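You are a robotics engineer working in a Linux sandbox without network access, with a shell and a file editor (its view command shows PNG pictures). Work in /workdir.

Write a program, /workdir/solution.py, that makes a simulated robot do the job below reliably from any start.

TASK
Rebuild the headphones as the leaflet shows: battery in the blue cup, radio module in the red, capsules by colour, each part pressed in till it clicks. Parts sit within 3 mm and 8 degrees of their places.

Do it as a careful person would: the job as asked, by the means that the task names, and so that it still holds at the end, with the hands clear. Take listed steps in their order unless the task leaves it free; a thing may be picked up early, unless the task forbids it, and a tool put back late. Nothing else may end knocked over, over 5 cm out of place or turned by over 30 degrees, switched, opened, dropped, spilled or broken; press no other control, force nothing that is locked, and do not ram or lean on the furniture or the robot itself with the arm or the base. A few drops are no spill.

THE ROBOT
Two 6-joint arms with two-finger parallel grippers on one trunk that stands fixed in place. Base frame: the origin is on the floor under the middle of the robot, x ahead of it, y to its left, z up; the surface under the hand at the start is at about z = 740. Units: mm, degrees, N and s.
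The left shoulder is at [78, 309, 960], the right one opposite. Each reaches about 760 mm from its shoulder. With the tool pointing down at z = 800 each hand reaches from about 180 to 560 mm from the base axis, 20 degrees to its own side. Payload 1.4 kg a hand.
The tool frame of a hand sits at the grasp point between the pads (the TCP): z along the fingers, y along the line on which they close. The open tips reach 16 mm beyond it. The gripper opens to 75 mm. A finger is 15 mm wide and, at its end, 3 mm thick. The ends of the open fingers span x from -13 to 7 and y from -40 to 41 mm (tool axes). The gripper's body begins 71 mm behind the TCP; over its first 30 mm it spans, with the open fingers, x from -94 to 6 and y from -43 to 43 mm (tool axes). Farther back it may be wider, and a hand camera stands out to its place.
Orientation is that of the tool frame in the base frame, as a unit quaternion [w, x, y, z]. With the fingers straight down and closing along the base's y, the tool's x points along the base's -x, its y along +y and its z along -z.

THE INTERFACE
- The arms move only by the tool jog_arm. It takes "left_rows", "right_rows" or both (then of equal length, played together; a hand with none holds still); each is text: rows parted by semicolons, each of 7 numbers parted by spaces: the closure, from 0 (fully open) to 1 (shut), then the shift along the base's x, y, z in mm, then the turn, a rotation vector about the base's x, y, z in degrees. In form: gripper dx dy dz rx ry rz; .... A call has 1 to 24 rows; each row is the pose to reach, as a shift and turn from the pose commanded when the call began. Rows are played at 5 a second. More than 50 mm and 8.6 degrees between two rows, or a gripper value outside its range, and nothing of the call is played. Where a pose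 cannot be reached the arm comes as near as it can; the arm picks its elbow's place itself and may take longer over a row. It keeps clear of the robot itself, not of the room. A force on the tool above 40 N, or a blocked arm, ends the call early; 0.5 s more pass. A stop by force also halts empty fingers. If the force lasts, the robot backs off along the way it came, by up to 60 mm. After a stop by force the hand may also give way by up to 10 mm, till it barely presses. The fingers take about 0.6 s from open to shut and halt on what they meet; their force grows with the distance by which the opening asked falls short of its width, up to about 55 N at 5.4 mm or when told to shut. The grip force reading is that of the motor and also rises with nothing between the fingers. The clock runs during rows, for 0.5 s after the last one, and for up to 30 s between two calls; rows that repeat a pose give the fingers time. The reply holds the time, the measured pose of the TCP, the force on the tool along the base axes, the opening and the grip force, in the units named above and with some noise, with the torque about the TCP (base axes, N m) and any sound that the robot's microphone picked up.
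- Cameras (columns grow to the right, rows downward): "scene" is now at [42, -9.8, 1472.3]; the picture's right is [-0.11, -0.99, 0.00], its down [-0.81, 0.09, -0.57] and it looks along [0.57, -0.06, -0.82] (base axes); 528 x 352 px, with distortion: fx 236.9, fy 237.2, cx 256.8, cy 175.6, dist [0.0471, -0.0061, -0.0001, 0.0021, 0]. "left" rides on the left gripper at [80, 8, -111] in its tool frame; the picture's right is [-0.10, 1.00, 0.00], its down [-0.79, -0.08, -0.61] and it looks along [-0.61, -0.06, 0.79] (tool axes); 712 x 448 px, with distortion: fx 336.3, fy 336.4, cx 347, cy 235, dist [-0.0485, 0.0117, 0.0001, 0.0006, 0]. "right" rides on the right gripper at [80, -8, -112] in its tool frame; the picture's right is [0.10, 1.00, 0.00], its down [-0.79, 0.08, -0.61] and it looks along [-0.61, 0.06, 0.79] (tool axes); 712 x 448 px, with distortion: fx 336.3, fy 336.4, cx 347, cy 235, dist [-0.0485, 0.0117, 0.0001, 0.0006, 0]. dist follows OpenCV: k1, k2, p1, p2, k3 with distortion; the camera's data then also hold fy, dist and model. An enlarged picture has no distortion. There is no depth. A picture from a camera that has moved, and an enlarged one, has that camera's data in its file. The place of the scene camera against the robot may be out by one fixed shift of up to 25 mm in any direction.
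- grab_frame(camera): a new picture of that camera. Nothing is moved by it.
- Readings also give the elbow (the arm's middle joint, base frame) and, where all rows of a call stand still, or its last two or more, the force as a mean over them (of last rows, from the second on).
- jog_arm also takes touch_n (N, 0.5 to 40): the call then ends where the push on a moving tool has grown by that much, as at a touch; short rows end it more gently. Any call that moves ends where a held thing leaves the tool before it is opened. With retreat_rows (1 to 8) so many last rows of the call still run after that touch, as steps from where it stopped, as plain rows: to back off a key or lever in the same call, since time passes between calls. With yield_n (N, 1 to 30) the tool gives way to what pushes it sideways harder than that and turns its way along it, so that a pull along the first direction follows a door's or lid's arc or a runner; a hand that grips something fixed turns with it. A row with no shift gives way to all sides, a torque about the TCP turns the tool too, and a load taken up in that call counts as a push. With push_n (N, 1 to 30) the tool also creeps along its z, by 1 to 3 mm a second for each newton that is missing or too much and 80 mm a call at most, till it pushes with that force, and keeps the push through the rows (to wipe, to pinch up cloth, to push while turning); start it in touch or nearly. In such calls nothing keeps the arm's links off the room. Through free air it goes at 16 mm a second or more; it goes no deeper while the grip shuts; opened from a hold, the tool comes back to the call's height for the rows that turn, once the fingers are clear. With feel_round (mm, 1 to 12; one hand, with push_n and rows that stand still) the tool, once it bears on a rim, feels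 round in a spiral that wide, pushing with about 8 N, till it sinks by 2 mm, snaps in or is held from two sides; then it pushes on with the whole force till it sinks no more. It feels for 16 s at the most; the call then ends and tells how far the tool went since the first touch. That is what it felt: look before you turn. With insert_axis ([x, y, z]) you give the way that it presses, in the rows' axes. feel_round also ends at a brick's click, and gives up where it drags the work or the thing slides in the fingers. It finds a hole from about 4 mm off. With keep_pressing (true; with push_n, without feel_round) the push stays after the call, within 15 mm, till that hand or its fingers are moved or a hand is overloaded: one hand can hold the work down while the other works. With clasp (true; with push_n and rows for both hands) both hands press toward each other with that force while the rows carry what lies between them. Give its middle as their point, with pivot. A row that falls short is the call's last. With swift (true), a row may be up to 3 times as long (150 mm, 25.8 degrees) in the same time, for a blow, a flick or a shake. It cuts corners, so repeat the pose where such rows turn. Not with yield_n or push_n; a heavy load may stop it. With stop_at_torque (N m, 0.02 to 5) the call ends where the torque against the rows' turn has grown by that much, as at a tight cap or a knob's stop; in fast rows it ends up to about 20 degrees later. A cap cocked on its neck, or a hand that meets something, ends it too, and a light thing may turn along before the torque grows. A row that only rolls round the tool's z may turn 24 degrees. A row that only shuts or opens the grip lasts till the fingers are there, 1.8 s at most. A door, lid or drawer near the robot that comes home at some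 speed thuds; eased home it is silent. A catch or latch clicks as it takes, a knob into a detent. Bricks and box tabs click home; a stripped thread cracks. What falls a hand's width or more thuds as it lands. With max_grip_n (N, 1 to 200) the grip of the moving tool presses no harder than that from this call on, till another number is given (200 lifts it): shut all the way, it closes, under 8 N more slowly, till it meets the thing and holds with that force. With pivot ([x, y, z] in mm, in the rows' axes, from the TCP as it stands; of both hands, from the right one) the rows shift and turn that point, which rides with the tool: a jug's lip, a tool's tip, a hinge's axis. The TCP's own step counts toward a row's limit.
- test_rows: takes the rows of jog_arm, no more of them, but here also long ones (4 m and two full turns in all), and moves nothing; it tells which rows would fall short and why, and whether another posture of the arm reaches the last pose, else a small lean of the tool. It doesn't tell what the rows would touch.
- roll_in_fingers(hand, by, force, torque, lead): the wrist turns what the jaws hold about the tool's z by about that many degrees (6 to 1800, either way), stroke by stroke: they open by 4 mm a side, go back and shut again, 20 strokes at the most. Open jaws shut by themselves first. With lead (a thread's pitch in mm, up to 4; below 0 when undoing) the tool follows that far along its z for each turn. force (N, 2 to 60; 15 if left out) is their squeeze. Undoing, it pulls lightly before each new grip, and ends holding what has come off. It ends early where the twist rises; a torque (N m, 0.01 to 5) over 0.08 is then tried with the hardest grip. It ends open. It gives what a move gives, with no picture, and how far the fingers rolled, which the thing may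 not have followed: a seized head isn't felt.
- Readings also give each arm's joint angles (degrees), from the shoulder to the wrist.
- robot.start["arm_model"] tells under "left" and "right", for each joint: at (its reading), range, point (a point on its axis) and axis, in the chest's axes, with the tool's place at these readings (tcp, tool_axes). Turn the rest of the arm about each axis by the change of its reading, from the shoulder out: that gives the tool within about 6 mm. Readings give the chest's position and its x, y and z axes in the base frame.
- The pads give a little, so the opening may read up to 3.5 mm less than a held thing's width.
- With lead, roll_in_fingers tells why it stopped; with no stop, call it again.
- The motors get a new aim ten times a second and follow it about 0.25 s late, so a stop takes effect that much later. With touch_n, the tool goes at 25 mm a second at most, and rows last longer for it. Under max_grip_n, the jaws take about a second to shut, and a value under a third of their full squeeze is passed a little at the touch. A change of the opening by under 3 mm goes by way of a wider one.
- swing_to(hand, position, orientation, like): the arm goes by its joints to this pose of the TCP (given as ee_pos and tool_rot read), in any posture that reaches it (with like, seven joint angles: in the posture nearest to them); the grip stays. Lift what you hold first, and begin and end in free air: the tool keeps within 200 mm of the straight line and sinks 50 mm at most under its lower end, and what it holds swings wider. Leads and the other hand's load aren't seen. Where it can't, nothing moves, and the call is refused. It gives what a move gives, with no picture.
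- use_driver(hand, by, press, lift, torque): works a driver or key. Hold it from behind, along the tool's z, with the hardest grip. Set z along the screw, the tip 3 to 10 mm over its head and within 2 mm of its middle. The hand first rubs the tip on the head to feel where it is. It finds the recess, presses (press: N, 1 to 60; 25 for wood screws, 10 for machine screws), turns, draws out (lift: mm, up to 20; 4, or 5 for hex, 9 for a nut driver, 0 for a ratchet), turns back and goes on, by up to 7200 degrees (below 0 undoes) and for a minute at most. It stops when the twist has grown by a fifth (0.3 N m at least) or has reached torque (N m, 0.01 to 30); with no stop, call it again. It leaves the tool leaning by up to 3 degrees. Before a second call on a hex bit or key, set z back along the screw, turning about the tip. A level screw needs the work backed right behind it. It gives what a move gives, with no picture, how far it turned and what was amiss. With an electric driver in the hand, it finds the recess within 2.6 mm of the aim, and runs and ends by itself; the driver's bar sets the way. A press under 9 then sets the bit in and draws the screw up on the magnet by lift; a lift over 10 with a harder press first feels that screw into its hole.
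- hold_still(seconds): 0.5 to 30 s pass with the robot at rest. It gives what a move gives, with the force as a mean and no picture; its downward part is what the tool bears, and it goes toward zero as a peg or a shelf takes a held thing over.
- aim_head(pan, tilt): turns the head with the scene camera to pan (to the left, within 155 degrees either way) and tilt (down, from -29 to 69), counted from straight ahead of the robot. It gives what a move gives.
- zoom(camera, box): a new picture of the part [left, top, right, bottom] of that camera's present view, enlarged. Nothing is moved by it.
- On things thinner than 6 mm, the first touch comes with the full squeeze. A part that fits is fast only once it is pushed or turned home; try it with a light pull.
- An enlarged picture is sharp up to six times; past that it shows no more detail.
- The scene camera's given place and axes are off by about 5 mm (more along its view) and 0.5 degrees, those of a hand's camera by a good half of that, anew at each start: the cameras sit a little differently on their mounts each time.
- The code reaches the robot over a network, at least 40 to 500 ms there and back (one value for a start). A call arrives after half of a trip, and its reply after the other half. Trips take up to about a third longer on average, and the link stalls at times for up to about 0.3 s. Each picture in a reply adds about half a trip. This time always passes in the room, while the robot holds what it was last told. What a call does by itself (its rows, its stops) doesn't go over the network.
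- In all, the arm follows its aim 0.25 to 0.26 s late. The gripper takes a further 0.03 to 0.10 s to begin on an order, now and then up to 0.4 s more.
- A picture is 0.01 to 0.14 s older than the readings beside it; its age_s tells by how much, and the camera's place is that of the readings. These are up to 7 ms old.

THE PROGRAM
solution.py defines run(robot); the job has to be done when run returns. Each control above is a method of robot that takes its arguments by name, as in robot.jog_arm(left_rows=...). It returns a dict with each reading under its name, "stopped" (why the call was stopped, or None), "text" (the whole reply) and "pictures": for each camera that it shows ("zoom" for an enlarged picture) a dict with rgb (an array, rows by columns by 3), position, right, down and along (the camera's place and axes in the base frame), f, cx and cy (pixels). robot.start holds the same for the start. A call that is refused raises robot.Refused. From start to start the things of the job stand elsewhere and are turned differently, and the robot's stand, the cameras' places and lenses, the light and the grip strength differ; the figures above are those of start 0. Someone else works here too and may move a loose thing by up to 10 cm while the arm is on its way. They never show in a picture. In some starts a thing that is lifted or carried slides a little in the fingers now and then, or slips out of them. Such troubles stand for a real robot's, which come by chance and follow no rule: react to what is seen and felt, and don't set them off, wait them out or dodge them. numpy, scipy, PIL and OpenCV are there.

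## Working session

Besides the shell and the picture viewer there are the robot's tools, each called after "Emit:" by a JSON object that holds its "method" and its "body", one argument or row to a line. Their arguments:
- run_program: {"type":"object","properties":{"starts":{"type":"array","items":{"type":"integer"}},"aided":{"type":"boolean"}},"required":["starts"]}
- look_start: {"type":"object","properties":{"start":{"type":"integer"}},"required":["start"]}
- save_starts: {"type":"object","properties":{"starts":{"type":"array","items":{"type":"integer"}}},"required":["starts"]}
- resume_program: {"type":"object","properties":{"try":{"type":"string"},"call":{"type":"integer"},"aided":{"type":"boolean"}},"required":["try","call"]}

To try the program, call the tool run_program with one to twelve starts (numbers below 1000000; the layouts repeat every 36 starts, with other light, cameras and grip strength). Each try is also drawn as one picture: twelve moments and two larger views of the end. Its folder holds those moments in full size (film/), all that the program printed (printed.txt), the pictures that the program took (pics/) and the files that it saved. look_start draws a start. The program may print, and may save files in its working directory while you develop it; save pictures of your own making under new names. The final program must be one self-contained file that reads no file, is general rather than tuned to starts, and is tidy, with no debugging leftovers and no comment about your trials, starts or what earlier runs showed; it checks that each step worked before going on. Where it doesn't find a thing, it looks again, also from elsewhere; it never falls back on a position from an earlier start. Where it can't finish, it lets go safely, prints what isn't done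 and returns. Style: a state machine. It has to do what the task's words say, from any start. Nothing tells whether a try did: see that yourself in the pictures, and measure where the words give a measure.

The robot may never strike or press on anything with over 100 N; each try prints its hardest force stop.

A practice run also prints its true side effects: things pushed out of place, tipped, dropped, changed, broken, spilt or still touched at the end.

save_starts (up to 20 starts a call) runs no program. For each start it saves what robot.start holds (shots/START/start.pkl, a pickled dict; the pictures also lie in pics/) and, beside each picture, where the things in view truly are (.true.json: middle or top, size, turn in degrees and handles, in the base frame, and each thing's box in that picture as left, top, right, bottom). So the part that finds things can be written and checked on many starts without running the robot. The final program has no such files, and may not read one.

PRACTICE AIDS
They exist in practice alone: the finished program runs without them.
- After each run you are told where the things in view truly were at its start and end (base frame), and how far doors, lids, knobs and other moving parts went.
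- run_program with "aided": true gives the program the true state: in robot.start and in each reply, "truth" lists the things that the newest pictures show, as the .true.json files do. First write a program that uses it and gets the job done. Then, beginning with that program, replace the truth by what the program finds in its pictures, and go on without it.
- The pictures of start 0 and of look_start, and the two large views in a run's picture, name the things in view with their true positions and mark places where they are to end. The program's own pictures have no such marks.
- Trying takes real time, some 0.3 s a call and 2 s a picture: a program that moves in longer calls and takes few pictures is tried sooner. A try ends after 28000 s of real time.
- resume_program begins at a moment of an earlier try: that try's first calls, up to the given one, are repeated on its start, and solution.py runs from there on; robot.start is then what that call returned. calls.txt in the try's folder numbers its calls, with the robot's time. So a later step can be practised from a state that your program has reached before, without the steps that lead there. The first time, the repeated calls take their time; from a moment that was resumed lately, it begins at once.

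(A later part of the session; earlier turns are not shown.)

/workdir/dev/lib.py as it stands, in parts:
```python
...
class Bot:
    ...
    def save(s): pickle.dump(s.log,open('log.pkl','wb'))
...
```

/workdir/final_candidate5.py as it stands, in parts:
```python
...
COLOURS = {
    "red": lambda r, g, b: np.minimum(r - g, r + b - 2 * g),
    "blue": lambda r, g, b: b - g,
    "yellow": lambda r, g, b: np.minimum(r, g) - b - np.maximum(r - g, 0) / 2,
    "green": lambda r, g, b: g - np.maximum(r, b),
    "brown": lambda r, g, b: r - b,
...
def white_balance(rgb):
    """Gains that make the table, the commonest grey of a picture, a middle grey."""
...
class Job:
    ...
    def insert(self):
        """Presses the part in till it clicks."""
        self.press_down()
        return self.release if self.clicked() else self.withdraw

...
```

View /workdir/a.png

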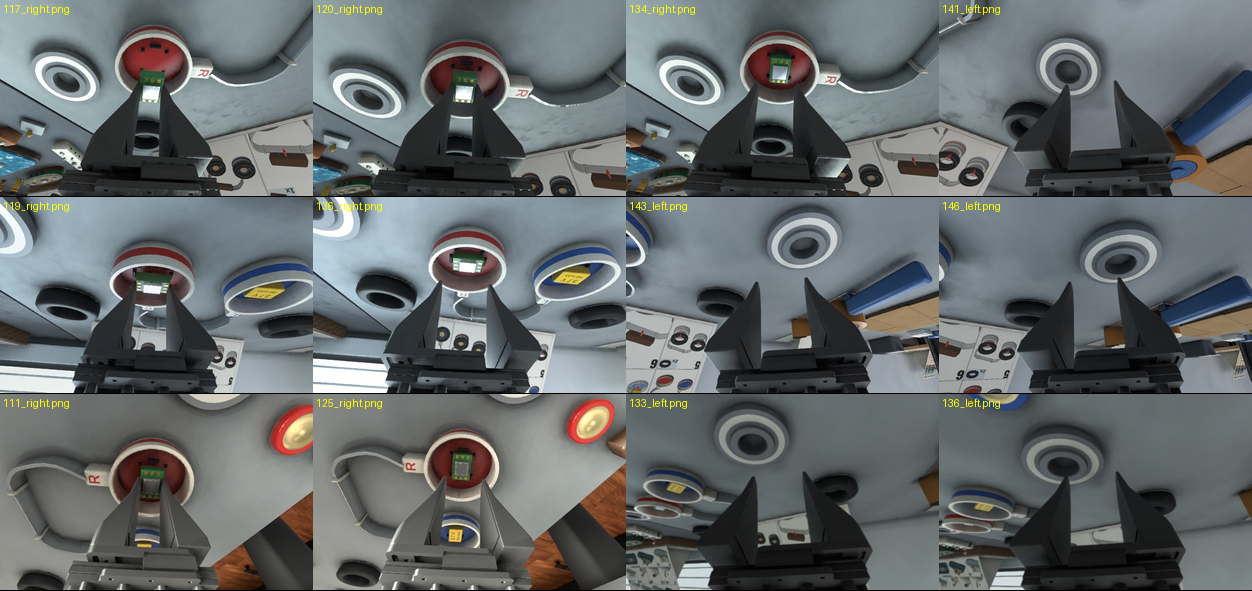

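Emit:
{"method": "run_program", "body": {
  "starts": [236,237,238,239,240,241,242,243,244,245,246,247]
}}

```text
start 236: the program ran to its end; ended at 553 s after 385 calls; force stops 0; side effects: none; picture: runs/051_start236/film.png
truly, at the start (base frame, mm): bare headphone frame middle [562.0, -8.0, 753.0], turned -86.0 degrees; headphone battery middle [384.0, 59.0, 746.0], turned 116.0 degrees; radio module middle [378.0, -93.0, 746.0], turned -44.0 degrees; baffle ring middle [510.0, 184.0, 748.0], turned 78.0 degrees; blue speaker capsule middle [383.0, 275.0, 748.0], turned -163.0 degrees; ear pad middle [657.0, 187.0, 753.0], turned 0.0 degrees; baffle ring middle [453.0, -233.0, 748.0], turned -125.0 degrees; red speaker capsule middle [350.0, -271.0, 748.0], turned 10.0 degrees; ear pad middle [600.0, -214.0, 753.0], turned -3.0 degrees; headband cushion middle [394.0, 2.0, 753.0], turned 15.0 degrees; wheelhouse roof middle [495.0, -372.0, 751.0], turned -70.0 degrees; wheelhouse middle [480.0, -445.0, 755.0], turned -105.0 degrees; blue tape gun middle [514.0, 449.0, 769.0], turned 10.0 degrees
truly, at the end (base frame, mm): bare headphone frame middle [459.0, 71.0, 753.0], turned -23.0 degrees; baffle ring middle [379.0, 44.0, 769.0], turned 115.0 degrees; blue speaker capsule middle [379.0, 44.0, 778.0], turned 111.0 degrees; ear pad middle [379.0, 44.0, 788.0], turned 15.0 degrees; baffle ring middle [495.0, -5.0, 769.0], turned -131.0 degrees; red speaker capsule middle [495.0, -5.0, 778.0], turned -50.0 degrees; ear pad middle [495.0, -5.0, 788.0], turned 97.0 degrees; headband cushion middle [493.0, 153.0, 756.0], turned -23.0 degrees; brown carton back bottom flap middle [406.0, 690.0, 751.0], turned to 0.0 degrees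 (shut 90.0, open 0.0); wheelhouse middle [480.0, -445.0, 755.0], turned -105.0 degrees; blue tape gun middle [514.0, 449.0, 769.0], turned 10.0 degrees; brown carton back wall middle [490.0, 690.0, 751.0], turned to 178.0 degrees (shut 90.0, open 0.0); wheelhouse roof middle [495.0, -372.0, 751.0], turned -70.0 degrees; model sea base middle [522.0, -670.0, 756.0], turned -90.0 degrees; brown carton front bottom flap middle [406.0, 830.0, 742.0], turned to 0.0 degrees (shut 90.0, open 0.0); brown carton back top flap middle [574.0, 690.0, 751.0], turned to 0.0 degrees (shut 90.0, open 0.0)
truly, parts that move: brown carton back wall turns from 90 (shut) to 0 (open) degrees: 178 at the start, 178 to 178 on the way, 178 at the end; brown carton right top flap turns from 90 (shut) to 0 (open) degrees: -0 at the start, -0 to -0 on the way, -0 at the end; brown carton back top flap turns from 90 (shut) to 0 (open) degrees: 0 at the start, 0 to 0 on the way, 0 at the end; brown carton back bottom flap turns from 90 (shut) to 0 (open) degrees: 0 at the start, 0 to 0 on the way, 0 at the end; brown carton front bottom flap turns from 90 (shut) to 0 (open) degrees: 0 at the start, 0 to 0 on the way, 0 at the end; brown carton right bottom flap turns from 90 (shut) to 0 (open) degrees: -0 at the start, -0 to -0 on the way, -0 at the end; brown carton right wall turns from 90 (shut) to 0 (open) degrees: 2 at the start, 2 to 2 on the way, 2 at the end
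The headphones are rebuilt.

start 237: the program ran to its end; ended at 593 s after 373 calls; force stops 0; side effects: none; picture: runs/051_start237/film.png
truly, at the start (base frame, mm): bare headphone frame middle [577.0, -79.0, 753.0], turned -88.0 degrees; headphone battery middle [565.0, 64.0, 746.0], turned -151.0 degrees; radio module middle [456.0, -283.0, 746.0], turned -152.0 degrees; baffle ring middle [473.0, 104.0, 748.0], turned -9.0 degrees; blue speaker capsule middle [357.0, 79.0, 748.0], turned -121.0 degrees; ear pad middle [611.0, 161.0, 753.0], turned -33.0 degrees; baffle ring middle [359.0, -50.0, 748.0], turned 150.0 degrees; red speaker capsule middle [347.0, -265.0, 748.0], turned -45.0 degrees; ear pad middle [558.0, -265.0, 753.0], turned 175.0 degrees; headband cushion middle [335.0, -179.0, 753.0], turned -98.0 degrees; brown carton right bottom flap middle [410.0, 560.0, 744.0], turned to -0.0 degrees (shut 90.0, open 0.0); brown carton back bottom flap middle [406.0, 590.0, 751.0], turned to 0.0 degrees (shut 90.0, open 0.0); blue tape gun middle [514.0, 349.0, 769.0], turned 10.0 degrees; brown carton right wall middle [490.0, 560.0, 744.0], turned to 2.0 degrees (shut 90.0, open 0.0); brown carton back wall middle [490.0, 590.0, 751.0], turned to 178.0 degrees (shut 90.0, open 0.0); brown carton right top flap middle [570.0, 560.0, 744.0], turned to -0.0 degrees (shut 90.0, open 0.0)
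truly, at the end (base frame, mm): bare headphone frame middle [462.0, -126.0, 753.0], turned 176.0 degrees; baffle ring middle [529.0, -75.0, 769.0], turned -133.0 degrees; blue speaker capsule middle [529.0, -75.0, 778.0], turned 169.0 degrees; ear pad middle [529.0, -75.0, 788.0], turned -155.0 degrees; baffle ring middle [403.0, -65.0, 769.0], turned 130.0 degrees; red speaker capsule middle [403.0, -65.0, 778.0], turned -17.0 degrees; ear pad middle [403.0, -65.0, 788.0], turned 92.0 degrees; headband cushion middle [455.0, -214.0, 756.0], turned 175.0 degrees; brown carton back bottom flap middle [406.0, 590.0, 751.0], turned to 0.0 degrees (shut 90.0, open 0.0); wheelhouse middle [480.0, -545.0, 755.0], turned -105.0 degrees; wheelhouse roof middle [495.0, -472.0, 751.0], turned -70.0 degrees; brown carton back wall middle [490.0, 590.0, 751.0], turned to 178.0 degrees (shut 90.0, open 0.0); brown carton front bottom flap middle [406.0, 730.0, 742.0], turned to 0.0 degrees (shut 90.0, open 0.0); brown carton left bottom flap middle [410.0, 760.0, 748.0], turned to 0.0 degrees (shut 90.0, open 0.0); blue tape gun middle [514.0, 349.0, 769.0], turned 10.0 degrees; brown carton back top flap middle [574.0, 590.0, 751.0], turned to 0.0 degrees (shut 90.0, open 0.0)
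truly, parts that move: brown carton right bottom flap turns from 90 (shut) to 0 (open) degrees: -0 at the start, -0 to -0 on the way, -0 at the end; brown carton back bottom flap turns from 90 (shut) to 0 (open) degrees: 0 at the start, 0 to 0 on the way, 0 at the end; brown carton right wall turns from 90 (shut) to 0 (open) degrees: 2 at the start, 2 to 2 on the way, 2 at the end; brown carton back wall turns from 90 (shut) to 0 (open) degrees: 178 at the start, 178 to 178 on the way, 178 at the end; brown carton right top flap turns from 90 (shut) to 0 (open) degrees: -0 at the start, -0 to -0 on the way, -0 at the end; brown carton front bottom flap turns from 90 (shut) to 0 (open) degrees: 0 at the start, 0 to 0 on the way, 0 at the end; brown carton left bottom flap turns from 90 (shut) to 0 (open) degrees: 0 at the start, 0 to 0 on the way, 0 at the end; brown carton back top flap turns from 90 (shut) to 0 (open) degrees: 0 at the start, 0 to 0 on the way, 0 at the end
The headphones are rebuilt.

start 238: the program ran to its end; ended at 576 s after 378 calls; force stops 0; side effects: none; picture: runs/051_start238/film.png
truly, at the start (base frame, mm): bare headphone frame middle [504.0, -2.0, 753.0], turned -98.0 degrees; headphone battery middle [285.0, 69.0, 746.0], turned 52.0 degrees; radio module middle [398.0, -165.0, 746.0], turned 16.0 degrees; baffle ring middle [413.0, 257.0, 748.0], turned 74.0 degrees; blue speaker capsule middle [353.0, 149.0, 748.0], turned -7.0 degrees; ear pad middle [589.0, 231.0, 753.0], turned 115.0 degrees; baffle ring middle [414.0, -247.0, 748.0], turned 98.0 degrees; red speaker capsule middle [321.0, -137.0, 748.0], turned -80.0 degrees; ear pad middle [591.0, -276.0, 753.0], turned -170.0 degrees; headband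 cushion middle [311.0, -19.0, 753.0], turned -129.0 degrees; wheelhouse roof middle [445.0, -372.0, 751.0], turned -70.0 degrees; wheelhouse middle [430.0, -445.0, 755.0], turned -105.0 degrees; blue tape gun middle [464.0, 449.0, 769.0], turned 10.0 degrees
truly, at the end (base frame, mm): bare headphone frame middle [426.0, 116.0, 753.0], turned -42.0 degrees; baffle ring middle [341.0, 117.0, 769.0], turned 176.0 degrees; blue speaker capsule middle [341.0, 117.0, 778.0], turned 111.0 degrees; ear pad middle [341.0, 117.0, 788.0], turned 169.0 degrees; baffle ring middle [434.0, 32.0, 769.0], turned -124.0 degrees; red speaker capsule middle [434.0, 32.0, 778.0], turned 96.0 degrees; ear pad middle [434.0, 32.0, 788.0], turned -40.0 degrees; headband cushion middle [485.0, 181.0, 756.0], turned -43.0 degrees; brown carton right bottom flap middle [360.0, 660.0, 744.0], turned to -0.0 degrees (shut 90.0, open 0.0); brown carton back bottom flap middle [356.0, 690.0, 751.0], turned to 0.0 degrees (shut 90.0, open 0.0); wheelhouse middle [430.0, -445.0, 755.0], turned -105.0 degrees; blue tape gun middle [464.0, 449.0, 769.0], turned 10.0 degrees; brown carton right wall middle [440.0, 660.0, 744.0], turned to 2.0 degrees (shut 90.0, open 0.0); brown carton back wall middle [440.0, 690.0, 751.0], turned to 178.0 degrees (shut 90.0, open 0.0); wheelhouse roof middle [445.0, -372.0, 751.0], turned -70.0 degrees; model sea base middle [472.0, -670.0, 756.0], turned -90.0 degrees
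truly, parts that move: brown carton back wall turns from 90 (shut) to 0 (open) degrees: 178 at the start, 178 to 178 on the way, 178 at the end; brown carton right bottom flap turns from 90 (shut) to 0 (open) degrees: -0 at the start, -0 to -0 on the way, -0 at the end; brown carton back bottom flap turns from 90 (shut) to 0 (open) degrees: 0 at the start, 0 to 0 on the way, 0 at the end; brown carton right wall turns from 90 (shut) to 0 (open) degrees: 2 at the start, 2 to 2 on the way, 2 at the end; brown carton back top flap turns from 90 (shut) to 0 (open) degrees: 0 at the start, 0 to 0 on the way, 0 at the end
The headphones are rebuilt.

start 239: the program ran to its end; ended at 681 s after 392 calls; force stops 0; side effects: none; picture: runs/051_start239/film.png
truly, at the start (base frame, mm): bare headphone frame middle [451.0, 0.0, 753.0], turned -90.0 degrees; headphone battery middle [312.0, 152.0, 746.0], turned 168.0 degrees; radio module middle [320.0, -90.0, 746.0], turned -80.0 degrees; baffle ring middle [387.0, 284.0, 748.0], turned -42.0 degrees; blue speaker capsule middle [244.0, 320.0, 748.0], turned -99.0 degrees; ear pad middle [533.0, 198.0, 753.0], turned 7.0 degrees; baffle ring middle [334.0, -221.0, 748.0], turned 74.0 degrees; red speaker capsule middle [241.0, -230.0, 748.0], turned 68.0 degrees; ear pad middle [532.0, -177.0, 753.0], turned 168.0 degrees; headband cushion middle [266.0, -25.0, 753.0], turned 13.0 degrees; wheelhouse roof middle [395.0, -372.0, 751.0], turned -70.0 degrees; wheelhouse middle [380.0, -445.0, 755.0], turned -105.0 degrees; deckhouse middle [525.0, -415.0, 755.0], turned -28.0 degrees; headphone leaflet middle [717.0, -5.0, 873.0], turned -87.0 degrees; blue tape gun middle [414.0, 449.0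, 769.0], turned 10.0 degrees; model buoy middle [600.0, -490.0, 759.0], turned -90.0 degrees
truly, at the end (base frame, mm): bare headphone frame middle [452.0, 3.0, 753.0], turned -91.0 degrees; baffle ring middle [397.0, 67.0, 769.0], turned -75.0 degrees; blue speaker capsule middle [397.0, 67.0, 778.0], turned -128.0 degrees; ear pad middle [397.0, 67.0, 788.0], turned -133.0 degrees; baffle ring middle [395.0, -59.0, 769.0], turned 161.0 degrees; red speaker capsule middle [395.0, -59.0, 778.0], turned 179.0 degrees; ear pad middle [395.0, -59.0, 788.0], turned 162.0 degrees; headband cushion middle [540.0, 2.0, 756.0], turned -90.0 degrees; wheelhouse middle [380.0, -445.0, 755.0], turned -105.0 degrees; brown carton right bottom flap middle [310.0, 660.0, 744.0], turned to -0.0 degrees (shut 90.0, open 0.0); brown carton back bottom flap middle [306.0, 690.0, 751.0], turned to 0.0 degrees (shut 90.0, open 0.0); blue tape gun middle [414.0, 449.0, 769.0], turned 10.0 degrees; brown carton right wall middle [390.0, 660.0, 744.0], turned to 2.0 degrees (shut 90.0, open 0.0); wheelhouse roof middle [395.0, -372.0, 751.0], turned -70.0 degrees; brown carton back wall middle [390.0, 690.0, 751.0], turned to 178.0 degrees (shut 90.0, open 0.0); model sea base middle [422.0, -670.0, 756.0], turned -90.0 degrees
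truly, parts that move: brown carton back wall turns from 90 (shut) to 0 (open) degrees: 178 at the start, 178 to 178 on the way, 178 at the end; brown carton back top flap turns from 90 (shut) to 0 (open) degrees: 0 at the start, 0 to 0 on the way, 0 at the end; brown carton right bottom flap turns from 90 (shut) to 0 (open) degrees: -0 at the start, -0 to -0 on the way, -0 at the end; brown carton back bottom flap turns from 90 (shut) to 0 (open) degrees: 0 at the start, 0 to 0 on the way, 0 at the end; brown carton right wall turns from 90 (shut) to 0 (open) degrees: 2 at the start, 2 to 2 on the way, 2 at the end
The headphones are rebuilt.

start 240: the program ran to its end; ended at 662 s after 424 calls; force stops 0; side effects: none; picture: runs/051_start240/film.png
truly, at the start (base frame, mm): bare headphone frame middle [601.0, 50.0, 753.0], turned -90.0 degrees; headphone battery middle [415.0, 215.0, 746.0], turned -137.0 degrees; radio module middle [384.0, -36.0, 746.0], turned 31.0 degrees; baffle ring middle [538.0, 241.0, 748.0], turned 45.0 degrees; blue speaker capsule middle [435.0, 327.0, 748.0], turned 164.0 degrees; ear pad middle [687.0, 247.0, 753.0], turned 89.0 degrees; baffle ring middle [517.0, -124.0, 748.0], turned -3.0 degrees; red speaker capsule middle [417.0, -140.0, 748.0], turned 101.0 degrees; ear pad middle [645.0, -157.0, 753.0], turned -144.0 degrees; headband cushion middle [481.0, -242.0, 753.0], turned 34.0 degrees; wheelhouse middle [530.0, -395.0, 755.0], turned -105.0 degrees; wheelhouse roof middle [545.0, -322.0, 751.0], turned -70.0 degrees; model sea base middle [572.0, -620.0, 756.0], turned -90.0 degrees
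truly, at the end (base frame, mm): bare headphone frame middle [494.0, -5.0, 753.0], turned 1.0 degrees; baffle ring middle [432.0, -62.0, 769.0], turned 103.0 degrees; blue speaker capsule middle [432.0, -62.0, 778.0], turned -100.0 degrees; ear pad middle [432.0, -62.0, 788.0], turned 154.0 degrees; baffle ring middle [558.0, -60.0, 769.0], turned 118.0 degrees; red speaker capsule middle [558.0, -60.0, 778.0], turned 179.0 degrees; ear pad middle [558.0, -60.0, 788.0], turned -26.0 degrees; headband cushion middle [493.0, 84.0, 756.0], turned 1.0 degrees; wheelhouse middle [530.0, -395.0, 755.0], turned -105.0 degrees; brown carton back bottom flap middle [456.0, 740.0, 751.0], turned to 0.0 degrees (shut 90.0, open 0.0); blue tape gun middle [564.0, 499.0, 769.0], turned 10.0 degrees; model sea base middle [572.0, -620.0, 756.0], turned -90.0 degrees; wheelhouse roof middle [545.0, -322.0, 751.0], turned -70.0 degrees; brown carton back wall middle [540.0, 740.0, 751.0], turned to 178.0 degrees (shut 90.0, open 0.0)
truly, parts that move: brown carton back bottom flap turns from 90 (shut) to 0 (open) degrees: 0 at the start, 0 to 0 on the way, 0 at the end; brown carton right wall turns from 90 (shut) to 0 (open) degrees: 2 at the start, 2 to 2 on the way, 2 at the end; brown carton back wall turns from 90 (shut) to 0 (open) degrees: 178 at the start, 178 to 178 on the way, 178 at the end; brown carton right bottom flap turns from 90 (shut) to 0 (open) degrees: -0 at the start, -0 to -0 on the way, -0 at the end; brown carton right top flap turns from 90 (shut) to 0 (open) degrees: -0 at the start, -0 to -0 on the way, -0 at the end; brown carton back top flap turns from 90 (shut) to 0 (open) degrees: 0 at the start, 0 to 0 on the way, 0 at the end
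The headphones are rebuilt.

start 241: the program ran to its end; ended at 613 s after 425 calls; force stops 0; side effects: none; picture: runs/051_start241/film.png
truly, at the start (base frame, mm): bare headphone frame middle [584.0, 36.0, 753.0], turned -87.0 degrees; headphone battery middle [385.0, 177.0, 746.0], turned 88.0 degrees; radio module middle [393.0, -79.0, 746.0], turned -130.0 degrees; baffle ring middle [494.0, 273.0, 748.0], turned -106.0 degrees; blue speaker capsule middle [399.0, 259.0, 748.0], turned -180.0 degrees; ear pad middle [648.0, 213.0, 753.0], turned -96.0 degrees; baffle ring middle [399.0, 40.0, 748.0], turned -63.0 degrees; red speaker capsule middle [362.0, -210.0, 748.0], turned 177.0 degrees; ear pad middle [582.0, -166.0, 753.0], turned 168.0 degrees; headband cushion middle [438.0, -162.0, 753.0], turned -51.0 degrees; wheelhouse roof middle [495.0, -322.0, 751.0], turned -70.0 degrees; wheelhouse middle [480.0, -395.0, 755.0], turned -105.0 degrees
truly, at the end (base frame, mm): bare headphone frame middle [473.0, -9.0, 753.0], turned -179.0 degrees; baffle ring middle [535.0, 48.0, 769.0], turned 115.0 degrees; blue speaker capsule middle [535.0, 48.0, 778.0], turned 15.0 degrees; ear pad middle [535.0, 48.0, 788.0], turned 88.0 degrees; baffle ring middle [409.0, 46.0, 769.0], turned 121.0 degrees; red speaker capsule middle [409.0, 46.0, 778.0], turned 161.0 degrees; ear pad middle [409.0, 46.0, 788.0], turned 99.0 degrees; headband cushion middle [474.0, -97.0, 756.0], turned -179.0 degrees; wheelhouse middle [480.0, -395.0, 755.0], turned -105.0 degrees; brown carton back bottom flap middle [406.0, 740.0, 751.0], turned to 0.0 degrees (shut 90.0, open 0.0); blue tape gun middle [514.0, 499.0, 769.0], turned 10.0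 degrees; model sea base middle [522.0, -620.0, 756.0], turned -90.0 degrees; wheelhouse roof middle [495.0, -322.0, 751.0], turned -70.0 degrees; brown carton back wall middle [490.0, 740.0, 751.0], turned to 178.0 degrees (shut 90.0, open 0.0); brown carton back top flap middle [574.0, 740.0, 751.0], turned to 0.0 degrees (shut 90.0, open 0.0); deckhouse middle [625.0, -365.0, 755.0], turned -28.0 degrees
truly, parts that move: brown carton right wall turns from 90 (shut) to 0 (open) degrees: 2 at the start, 2 to 2 on the way, 2 at the end; brown carton back wall turns from 90 (shut) to 0 (open) degrees: 178 at the start, 178 to 178 on the way, 178 at the end; brown carton right top flap turns from 90 (shut) to 0 (open) degrees: -0 at the start, -0 to -0 on the way, -0 at the end; brown carton back bottom flap turns from 90 (shut) to 0 (open) degrees: 0 at the start, 0 to 0 on the way, 0 at the end; brown carton right bottom flap turns from 90 (shut) to 0 (open) degrees: -0 at the start, -0 to -0 on the way, -0 at the end; brown carton back top flap turns from 90 (shut) to 0 (open) degrees: 0 at the start, 0 to 0 on the way, 0 at the end
The headphones are rebuilt.

start 242: the program ran to its end; ended at 586 s after 383 calls; force stops 0; side effects: none; picture: runs/051_start242/film.png
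truly, at the start (base frame, mm): bare headphone frame middle [471.0, -9.0, 753.0], turned -98.0 degrees; headphone battery middle [287.0, 36.0, 746.0], turned 42.0 degrees; radio module middle [290.0, -113.0, 746.0], turned -173.0 degrees; baffle ring middle [381.0, 228.0, 748.0], turned -1.0 degrees; blue speaker capsule middle [261.0, 183.0, 748.0], turned -104.0 degrees; ear pad middle [507.0, 222.0, 753.0], turned -50.0 degrees; baffle ring middle [389.0, -321.0, 748.0], turned 90.0 degrees; red speaker capsule middle [322.0, -185.0, 748.0], turned -22.0 degrees; ear pad middle [522.0, -250.0, 753.0], turned 106.0 degrees; headband cushion middle [277.0, -41.0, 753.0], turned -96.0 degrees; wheelhouse roof middle [395.0, -422.0, 751.0], turned -70.0 degrees; wheelhouse middle [380.0, -495.0, 755.0], turned -105.0 degrees; deckhouse middle [525.0, -465.0, 755.0], turned -28.0 degrees; headphone leaflet middle [726.0, -48.0, 873.0], turned -96.0 degrees; model buoy middle [600.0, -540.0, 759.0], turned -90.0 degrees; blue tape gun middle [414.0, 399.0, 769.0], turned 10.0 degrees
truly, at the end (base frame, mm): bare headphone frame middle [426.0, 87.0, 753.0], turned -32.0 degrees; baffle ring middle [342.0, 74.0, 769.0], turned 31.0 degrees; blue speaker capsule middle [342.0, 74.0, 778.0], turned 27.0 degrees; ear pad middle [342.0, 74.0, 788.0], turned 7.0 degrees; baffle ring middle [449.0, 6.0, 769.0], turned 115.0 degrees; red speaker capsule middle [449.0, 6.0, 778.0], turned 0.0 degrees; ear pad middle [449.0, 6.0, 788.0], turned 172.0 degrees; headband cushion middle [473.0, 162.0, 756.0], turned -33.0 degrees; brown carton right bottom flap middle [310.0, 610.0, 744.0], turned to -0.0 degrees (shut 90.0, open 0.0); brown carton back bottom flap middle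 [306.0, 640.0, 751.0], turned to 0.0 degrees (shut 90.0, open 0.0); wheelhouse middle [380.0, -495.0, 755.0], turned -105.0 degrees; brown carton right wall middle [390.0, 610.0, 744.0], turned to 2.0 degrees (shut 90.0, open 0.0); brown carton back wall middle [390.0, 640.0, 751.0], turned to 178.0 degrees (shut 90.0, open 0.0); wheelhouse roof middle [395.0, -422.0, 751.0], turned -70.0 degrees; blue tape gun middle [414.0, 399.0, 769.0], turned 10.0 degrees; brown carton back top flap middle [474.0, 640.0, 751.0], turned to 0.0 degrees (shut 90.0, open 0.0)
truly, parts that move: brown carton back bottom flap turns from 90 (shut) to 0 (open) degrees: 0 at the start, 0 to 0 on the way, 0 at the end; brown carton back wall turns from 90 (shut) to 0 (open) degrees: 178 at the start, 178 to 178 on the way, 178 at the end; brown carton right bottom flap turns from 90 (shut) to 0 (open) degrees: -0 at the start, -0 to -0 on the way, -0 at the end; brown carton right wall turns from 90 (shut) to 0 (open) degrees: 2 at the start, 2 to 2 on the way, 2 at the end; brown carton back top flap turns from 90 (shut) to 0 (open) degrees: 0 at the start, 0 to 0 on the way, 0 at the end; brown carton right top flap turns from 90 (shut) to 0 (open) degrees: -0 at the start, -0 to -0 on the way, -0 at the end
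The headphones are rebuilt.

start 243: the program ran to its end; ended at 662 s after 439 calls; force stops 0; side effects: none; picture: runs/051_start243/film.png
truly, at the start (base frame, mm): bare headphone frame middle [568.0, -96.0, 753.0], turned -8.0 degrees; headphone battery middle [512.0, 119.0, 746.0], turned -126.0 degrees; radio module middle [401.0, -186.0, 746.0], turned 110.0 degrees; baffle ring middle [513.0, 207.0, 748.0], turned 98.0 degrees; blue speaker capsule middle [399.0, 215.0, 748.0], turned -74.0 degrees; ear pad middle [662.0, 152.0, 753.0], turned 111.0 degrees; baffle ring middle [540.0, -280.0, 748.0], turned 25.0 degrees; red speaker capsule middle [407.0, -263.0, 748.0], turned -101.0 degrees; ear pad middle [689.0, -291.0, 753.0], turned 147.0 degrees; headband cushion middle [419.0, -70.0, 753.0], turned -86.0 degrees; brown carton right bottom flap middle [460.0, 610.0, 744.0], turned to -0.0 degrees (shut 90.0, open 0.0); blue tape gun middle [564.0, 399.0, 769.0], turned 10.0 degrees; brown carton back bottom flap middle [456.0, 640.0, 751.0], turned to 0.0 degrees (shut 90.0, open 0.0); brown carton back wall middle [540.0, 640.0, 751.0], turned to 178.0 degrees (shut 90.0, open 0.0); wheelhouse middle [530.0, -495.0, 755.0], turned -105.0 degrees
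truly, at the end (base frame, mm): bare headphone frame middle [550.0, -95.0, 753.0], turned 5.0 degrees; baffle ring middle [617.0, -145.0, 769.0], turned -17.0 degrees; blue speaker capsule middle [492.0, -157.0, 778.0], turned -86.0 degrees; ear pad middle [492.0, -157.0, 788.0], turned 114.0 degrees; baffle ring middle [492.0, -157.0, 769.0], turned 48.0 degrees; red speaker capsule middle [617.0, -145.0, 778.0], turned -76.0 degrees; ear pad middle [617.0, -145.0, 788.0], turned 150.0 degrees; headband cushion middle [542.0, -7.0, 756.0], turned 6.0 degrees; brown carton right bottom flap middle [460.0, 610.0, 744.0], turned to -0.0 degrees (shut 90.0, open 0.0); brown carton back bottom flap middle [456.0, 640.0, 751.0], turned to 0.0 degrees (shut 90.0, open 0.0); wheelhouse middle [530.0, -495.0, 755.0], turned -105.0 degrees; wheelhouse roof middle [545.0, -422.0, 751.0], turned -70.0 degrees; brown carton back wall middle [540.0, 640.0, 751.0], turned to 178.0 degrees (shut 90.0, open 0.0); brown carton front bottom flap middle [456.0, 780.0, 742.0], turned to 0.0 degrees (shut 90.0, open 0.0); blue tape gun middle [564.0, 399.0, 769.0], turned 10.0 degrees; brown carton left bottom flap middle [460.0, 810.0, 748.0], turned to 0.0 degrees (shut 90.0, open 0.0)
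truly, parts that move: brown carton right bottom flap turns from 90 (shut) to 0 (open) degrees: -0 at the start, -0 to -0 on the way, -0 at the end; brown carton back bottom flap turns from 90 (shut) to 0 (open) degrees: 0 at the start, 0 to 0 on the way, 0 at the end; brown carton back wall turns from 90 (shut) to 0 (open) degrees: 178 at the start, 178 to 178 on the way, 178 at the end; brown carton front bottom flap turns from 90 (shut) to 0 (open) degrees: 0 at the start, 0 to 0 on the way, 0 at the end; brown carton left bottom flap turns from 90 (shut) to 0 (open) degrees: 0 at the start, 0 to 0 on the way, 0 at the end; brown carton right wall turns from 90 (shut) to 0 (open) degrees: 2 at the start, 2 to 2 on the way, 2 at the end; brown carton back top flap turns from 90 (shut) to 0 (open) degrees: 0 at the start, 0 to 0 on the way, 0 at the end
The headphones are rebuilt.

start 244: the program ran to its end; ended at 541 s after 373 calls; force stops 0; side effects: none; picture: runs/051_start244/film.png
truly, at the start (base frame, mm): bare headphone frame middle [538.0, 14.0, 753.0], turned -178.0 degrees; headphone battery middle [365.0, 86.0, 746.0], turned 64.0 degrees; radio module middle [297.0, -85.0, 746.0], turned 89.0 degrees; baffle ring middle [440.0, 188.0, 748.0], turned -10.0 degrees; blue speaker capsule middle [338.0, 220.0, 748.0], turned 128.0 degrees; ear pad middle [582.0, 230.0, 753.0], turned -42.0 degrees; baffle ring middle [450.0, -181.0, 748.0], turned 172.0 degrees; red speaker capsule middle [342.0, -190.0, 748.0], turned -89.0 degrees; ear pad middle [580.0, -161.0, 753.0], turned -81.0 degrees; headband cushion middle [325.0, -7.0, 753.0], turned 135.0 degrees; blue tape gun middle [464.0, 449.0, 769.0], turned 10.0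 degrees; brown carton right bottom flap middle [360.0, 660.0, 744.0], turned to -0.0 degrees (shut 90.0, open 0.0); brown carton back bottom flap middle [356.0, 690.0, 751.0], turned to 0.0 degrees (shut 90.0, open 0.0); brown carton right wall middle [440.0, 660.0, 744.0], turned to 2.0 degrees (shut 90.0, open 0.0); brown carton back wall middle [440.0, 690.0, 751.0], turned to 178.0 degrees (shut 90.0, open 0.0); wheelhouse roof middle [445.0, -372.0, 751.0], turned -70.0 degrees
truly, at the end (base frame, mm): bare headphone frame middle [543.0, 11.0, 753.0], turned -179.0 degrees; baffle ring middle [605.0, 68.0, 769.0], turned 15.0 degrees; blue speaker capsule middle [605.0, 68.0, 778.0], turned 66.0 degrees; ear pad middle [605.0, 68.0, 788.0], turned -38.0 degrees; baffle ring middle [479.0, 66.0, 769.0], turned -171.0 degrees; red speaker capsule middle [479.0, 66.0, 778.0], turned -42.0 degrees; ear pad middle [479.0, 66.0, 788.0], turned -40.0 degrees; headband cushion middle [544.0, -77.0, 756.0], turned -179.0 degrees; wheelhouse middle [430.0, -445.0, 755.0], turned -105.0 degrees; brown carton back bottom flap middle [356.0, 690.0, 751.0], turned to 0.0 degrees (shut 90.0, open 0.0); blue tape gun middle [464.0, 449.0, 769.0], turned 10.0 degrees; wheelhouse roof middle [445.0, -372.0, 751.0], turned -70.0 degrees; brown carton back wall middle [440.0, 690.0, 751.0], turned to 178.0 degrees (shut 90.0, open 0.0); model sea base middle [472.0, -670.0, 756.0], turned -90.0 degrees; brown carton back top flap middle [524.0, 690.0, 751.0], turned to 0.0 degrees (shut 90.0, open 0.0); deckhouse middle [575.0, -415.0, 755.0], turned -28.0 degrees
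truly, parts that move: brown carton right bottom flap turns from 90 (shut) to 0 (open) degrees: -0 at the start, -0 to -0 on the way, -0 at the end; brown carton back bottom flap turns from 90 (shut) to 0 (open) degrees: 0 at the start, 0 to 0 on the way, 0 at the end; brown carton right wall turns from 90 (shut) to 0 (open) degrees: 2 at the start, 2 to 2 on the way, 2 at the end; brown carton back wall turns from 90 (shut) to 0 (open) degrees: 178 at the start, 178 to 178 on the way, 178 at the end; brown carton back top flap turns from 90 (shut) to 0 (open) degrees: 0 at the start, 0 to 0 on the way, 0 at the end; brown carton front bottom flap turns from 90 (shut) to 0 (open) degrees: 0 at the start, 0 to 0 on the way, 0 at the end
The headphones are rebuilt.

start 245: the program ran to its end; ended at 613 s after 409 calls; force stops 0; side effects: none; picture: runs/051_start245/film.png
truly, at the start (base frame, mm): bare headphone frame middle [602.0, 35.0, 753.0], turned -69.0 degrees; headphone battery middle [436.0, -36.0, 746.0], turned -118.0 degrees; radio module middle [450.0, -240.0, 746.0], turned 175.0 degrees; baffle ring middle [521.0, 283.0, 748.0], turned -79.0 degrees; blue speaker capsule middle [410.0, 215.0, 748.0], turned 136.0 degrees; ear pad middle [660.0, 291.0, 753.0], turned 91.0 degrees; baffle ring middle [545.0, -210.0, 748.0], turned 117.0 degrees; red speaker capsule middle [414.0, -189.0, 748.0], turned -85.0 degrees; ear pad middle [690.0, -209.0, 753.0], turned 59.0 degrees; headband cushion middle [376.0, -39.0, 753.0], turned 114.0 degrees; wheelhouse roof middle [545.0, -372.0, 751.0], turned -70.0 degrees; wheelhouse middle [530.0, -445.0, 755.0], turned -105.0 degrees; deckhouse middle [675.0, -415.0, 755.0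], turned -28.0 degrees
truly, at the end (base frame, mm): bare headphone frame middle [519.0, -104.0, 753.0], turned 41.0 degrees; baffle ring middle [509.0, -188.0, 769.0], turned 43.0 degrees; blue speaker capsule middle [509.0, -188.0, 778.0], turned -174.0 degrees; ear pad middle [509.0, -188.0, 788.0], turned 129.0 degrees; baffle ring middle [604.0, -105.0, 769.0], turned -84.0 degrees; red speaker capsule middle [604.0, -105.0, 778.0], turned 94.0 degrees; ear pad middle [604.0, -105.0, 788.0], turned 165.0 degrees; headband cushion middle [461.0, -38.0, 756.0], turned 41.0 degrees; brown carton back bottom flap middle [456.0, 690.0, 751.0], turned to 0.0 degrees (shut 90.0, open 0.0); wheelhouse middle [530.0, -445.0, 755.0], turned -105.0 degrees; brown carton right wall middle [540.0, 660.0, 744.0], turned to 2.0 degrees (shut 90.0, open 0.0); wheelhouse roof middle [545.0, -372.0, 751.0], turned -70.0 degrees; blue tape gun middle [564.0, 449.0, 769.0], turned 10.0 degrees; brown carton back wall middle [540.0, 690.0, 751.0], turned to 178.0 degrees (shut 90.0, open 0.0); model sea base middle [572.0, -670.0, 756.0], turned -90.0 degrees; brown carton left bottom flap middle [460.0, 860.0, 748.0], turned to 0.0 degrees (shut 90.0, open 0.0)
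truly, parts that move: brown carton right bottom flap turns from 90 (shut) to 0 (open) degrees: -0 at the start, -0 to -0 on the way, -0 at the end; brown carton back bottom flap turns from 90 (shut) to 0 (open) degrees: 0 at the start, 0 to 0 on the way, 0 at the end; brown carton right wall turns from 90 (shut) to 0 (open) degrees: 2 at the start, 2 to 2 on the way, 2 at the end; brown carton back wall turns from 90 (shut) to 0 (open) degrees: 178 at the start, 178 to 178 on the way, 178 at the end; brown carton left bottom flap turns from 90 (shut) to 0 (open) degrees: 0 at the start, 0 to 0 on the way, 0 at the end; brown carton back top flap turns from 90 (shut) to 0 (open) degrees: 0 at the start, 0 to 0 on the way, 0 at the end
The headphones are rebuilt.

start 246: the program ran to its end; ended at 508 s after 383 calls; force stops 0; side effects: none; picture: runs/051_start246/film.png
truly, at the start (base frame, mm): bare headphone frame middle [592.0, 115.0, 753.0], turned -85.0 degrees; headphone battery middle [327.0, 273.0, 746.0], turned -136.0 degrees; radio module middle [341.0, -92.0, 746.0], turned -49.0 degrees; baffle ring middle [417.0, 234.0, 748.0], turned -79.0 degrees; blue speaker capsule middle [365.0, 342.0, 748.0], turned -115.0 degrees; ear pad middle [664.0, 376.0, 753.0], turned -155.0 degrees; baffle ring middle [505.0, -63.0, 748.0], turned 178.0 degrees; red speaker capsule middle [422.0, 7.0, 748.0], turned -94.0 degrees; ear pad middle [625.0, -111.0, 753.0], turned -89.0 degrees; headband cushion middle [483.0, 368.0, 753.0], turned 45.0 degrees; wheelhouse roof middle [495.0, -272.0, 751.0], turned -70.0 degrees; wheelhouse middle [480.0, -345.0, 755.0], turned -105.0 degrees; deckhouse middle [625.0, -315.0, 755.0],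 turned -28.0 degrees
truly, at the end (base frame, mm): bare headphone frame middle [500.0, 195.0, 753.0], turned -6.0 degrees; baffle ring middle [432.0, 146.0, 769.0], turned 97.0 degrees; blue speaker capsule middle [432.0, 146.0, 778.0], turned -22.0 degrees; ear pad middle [432.0, 146.0, 788.0], turned -21.0 degrees; baffle ring middle [557.0, 134.0, 769.0], turned -69.0 degrees; red speaker capsule middle [557.0, 134.0, 778.0], turned -29.0 degrees; ear pad middle [557.0, 134.0, 788.0], turned -2.0 degrees; headband cushion middle [509.0, 283.0, 756.0], turned -6.0 degrees; blue tape gun middle [514.0, 549.0, 769.0], turned 10.0 degrees; model sea base middle [522.0, -570.0, 756.0], turned -90.0 degrees; wheelhouse middle [480.0, -345.0, 755.0], turned -105.0 degrees; brown carton back bottom flap middle [406.0, 790.0, 751.0], turned to 0.0 degrees (shut 90.0, open 0.0); wheelhouse roof middle [495.0, -272.0, 751.0], turned -70.0 degrees; brown carton back wall middle [490.0, 790.0, 751.0], turned to 178.0 degrees (shut 90.0, open 0.0)
truly, parts that move: brown carton back bottom flap turns from 90 (shut) to 0 (open) degrees: 0 at the start, 0 to 0 on the way, 0 at the end; brown carton back wall turns from 90 (shut) to 0 (open) degrees: 178 at the start, 178 to 178 on the way, 178 at the end; brown carton right bottom flap turns from 90 (shut) to 0 (open) degrees: -0 at the start, -0 to -0 on the way, -0 at the end; brown carton right wall turns from 90 (shut) to 0 (open) degrees: 2 at the start, 2 to 2 on the way, 2 at the end
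The headphones are rebuilt.

start 247: the program ran to its end; ended at 570 s after 401 calls; force stops 0; side effects: none; picture: runs/051_start247/film.png
truly, at the start (base frame, mm): bare headphone frame middle [517.0, 8.0, 753.0], turned -92.0 degrees; headphone battery middle [358.0, 192.0, 746.0], turned 88.0 degrees; radio module middle [327.0, -20.0, 746.0], turned -101.0 degrees; baffle ring middle [446.0, 200.0, 748.0], turned 108.0 degrees; blue speaker capsule middle [318.0, 296.0, 748.0], turned 60.0 degrees; ear pad middle [582.0, 231.0, 753.0], turned -142.0 degrees; baffle ring middle [451.0, -178.0, 748.0], turned 73.0 degrees; red speaker capsule middle [328.0, -121.0, 748.0], turned 178.0 degrees; ear pad middle [608.0, -173.0, 753.0], turned -87.0 degrees; headband cushion middle [317.0, 98.0, 753.0], turned 35.0 degrees; wheelhouse roof middle [445.0, -372.0, 751.0], turned -70.0 degrees; wheelhouse middle [430.0, -445.0, 755.0], turned -105.0 degrees; deckhouse middle [575.0, -415.0, 755.0], turned -28.0 degrees
truly, at the end (base frame, mm): bare headphone frame middle [417.0, -25.0, 753.0], turned -10.0 degrees; baffle ring middle [345.0, -68.0, 769.0], turned -76.0 degrees; blue speaker capsule middle [345.0, -68.0, 778.0], turned 170.0 degrees; ear pad middle [345.0, -68.0, 788.0], turned -134.0 degrees; baffle ring middle [469.0, -91.0, 769.0], turned 155.0 degrees; red speaker capsule middle [469.0, -91.0, 778.0], turned -68.0 degrees; ear pad middle [469.0, -91.0, 788.0], turned 51.0 degrees; headband cushion middle [433.0, 63.0, 756.0], turned -10.0 degrees; wheelhouse middle [430.0, -445.0, 755.0], turned -105.0 degrees; brown carton back bottom flap middle [356.0, 690.0, 751.0], turned to 0.0 degrees (shut 90.0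, open 0.0); blue tape gun middle [464.0, 449.0, 769.0], turned 10.0 degrees; wheelhouse roof middle [445.0, -372.0, 751.0], turned -70.0 degrees; brown carton back wall middle [440.0, 690.0, 751.0], turned to 178.0 degrees (shut 90.0, open 0.0); model sea base middle [472.0, -670.0, 756.0], turned -90.0 degrees; brown carton back top flap middle [524.0, 690.0, 751.0], turned to 0.0 degrees (shut 90.0, open 0.0); deckhouse middle [575.0, -415.0, 755.0], turned -28.0 degrees
truly, parts that move: brown carton back bottom flap turns from 90 (shut) to 0 (open) degrees: 0 at the start, 0 to 0 on the way, 0 at the end; brown carton right wall turns from 90 (shut) to 0 (open) degrees: 2 at the start, 2 to 2 on the way, 2 at the end; brown carton back wall turns from 90 (shut) to 0 (open) degrees: 178 at the start, 178 to 178 on the way, 178 at the end; brown carton back top flap turns from 90 (shut) to 0 (open) degrees: 0 at the start, 0 to 0 on the way, 0 at the end; brown carton right bottom flap turns from 90 (shut) to 0 (open) degrees: -0 at the start, -0 to -0 on the way, -0 at the end; brown carton front bottom flap turns from 90 (shut) to 0 (open) degrees: 0 at the start, 0 to 0 on the way, 0 at the end; brown carton right top flap turns from 90 (shut) to 0 (open) degrees: -0 at the start, -0 to -0 on the way, -0 at the end
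The headphones are rebuilt.
```

```bash
cd /workdir && python3 - <<'E'
import glob,os,re
from PIL import Image,ImageDraw
import numpy as np,cv2,sys
sys.path.insert(0,'dev'); from load import white_balance,COLOURS
tiles=[]
for d in sorted(glob.glob('runs/051_*')):
    last={}
    for f in sorted(glob.glob(d+'/pics/*_left.png')+glob.glob(d+'/pics/*_right.png'))[7:40]:
        im=np.array(Image.open(f).convert('RGB')); r,g,b=(im*white_balance(im)).transpose(2,0,1); t=r+g+b+30
        m={c:(3*COLOURS[c](r,g,b)/t>th).astype(np.uint8) for c,th in(('yellow',.5),('green',.3),('red',.3),('blue',.35))}
        for a,c in(('yellow','blue'),('green','red')):
            n,l,s,ce=cv2.connectedComponentsWithStats(cv2.morphologyEx(m[a],cv2.MORPH_CLOSE,np.ones((9,9))))
            if n<2: continue
            k=1+s[1:,4].argmax(); u,v=ce[k].astype(int); w=int(1.2*max(s[k,2:4]))
            if s[k,4]>(450 if a=='green' else 900) and 250<u<460 and v<185 and m[c][max(v-w,0):v+w,max(u-w,0):u+w].sum()>1200 and a not in last:
                if a=='green' or min(s[k,2:4])>20 and m['green'].sum()<4000: last[a]=(f,u,v)
    for a in('yellow','green'):
        f,u,v=last.get(a,(None,0,0))
        t=Image.open(f).convert('RGB').crop((u-110,v-90,u+110,v+90)).resize((158,130)) if f else Image.new('RGB',(158,130))
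        ImageDraw.Draw(t).text((3,3),d[-3:]+' '+(os.path.basename(f)[:3] if f else ''),fill=(255,255,0)); tiles.append(t)
W=Image.new('RGB',(158*8,130*3))
for k,t in enumerate(tiles): W.paste(t,(k%8*158,k//8*130))
W.save('b.png')
E
cmp solution.py final_candidate5.py && cmp solution.py runs/051_start247/solution.py && echo same; grep -nE "open\(|pickle|truth|\bstart [0-9]|trial|debug|sys\.path|imwrite|\.save" solution.py; grep -n "^import\|^from" solution.py; sed -n 1,14p solution.py
```

```text
same
11:import re
12:from dataclasses import dataclass, field
13:from itertools import product
15:import cv2
16:import numpy as np
17:from scipy.linalg import block_diag
18:from scipy.spatial.transform import Rotation
"""Rebuilds the cordless headphones in the order of the leaflet.

The things are found by fitting their outlines to the pictures, and one filter learns from these
fits both where the things lie and how the arms' readings err. The state machine, Job, then takes
each part to its seat and presses it in till the microphone hears it click.

Units are mm, degrees and N. Poses are 4 x 4 matrices. The pose of a thing has its origin in the
middle of its foot; that of the frame lies between the cups, x towards the red cup and y towards
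the band.
"""
import re
from dataclasses import dataclass, field
from itertools import product
```

View /workdir/b.png

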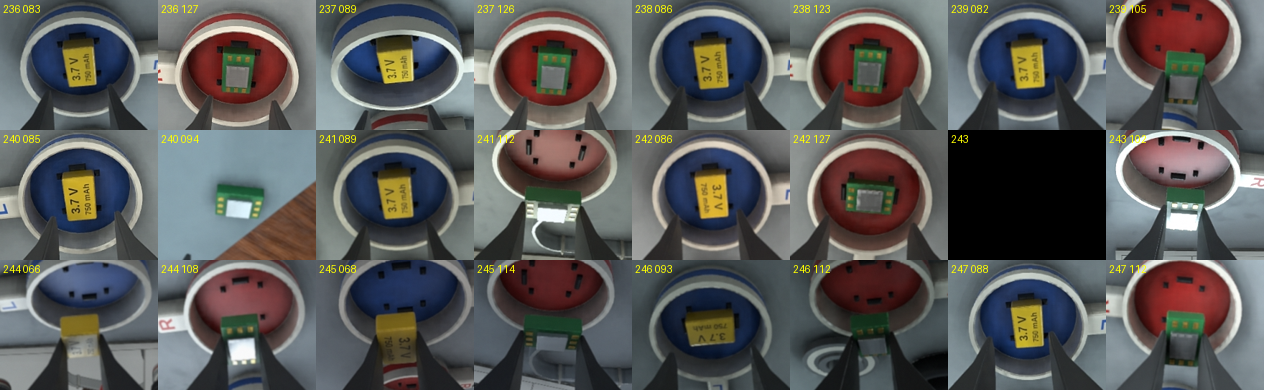

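```bash
cd /workdir && python3 - <<'E'
import glob,os
from PIL import Image,ImageDraw
tiles=[]
for s,n in((239,105),(240,108),(241,112),(243,64),(243,102),(244,66),(244,108),(245,68),(245,114),(246,112),(247,112)):
    fs=sorted(glob.glob(f'runs/051_start{s}/pics/*_left.png')+glob.glob(f'runs/051_start{s}/pics/*_right.png'))
    k=[int(os.path.basename(f)[:3]) for f in fs]
    i=next(i for i in range(1,len(k)) if k[i-1]>=n and k[i]-k[i-1]>=9)
    t=Image.open(fs[i]).convert('RGB').crop((225,30,485,240)).resize((208,168)); ImageDraw.Draw(t).text((3,3),f'{s} {k[i]}',fill=(255,255,0)); tiles.append(t)
W=Image.new('RGB',(208*6,168*2))
for k,t in enumerate(tiles): W.paste(t,(k%6*208,k//6*168))
W.save('b.png')
E
```

```text
(no output)
```

View /workdir/b.png

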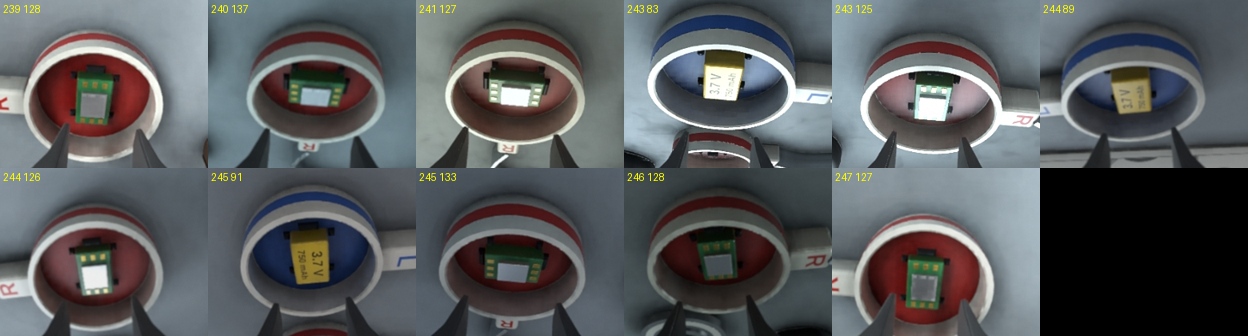

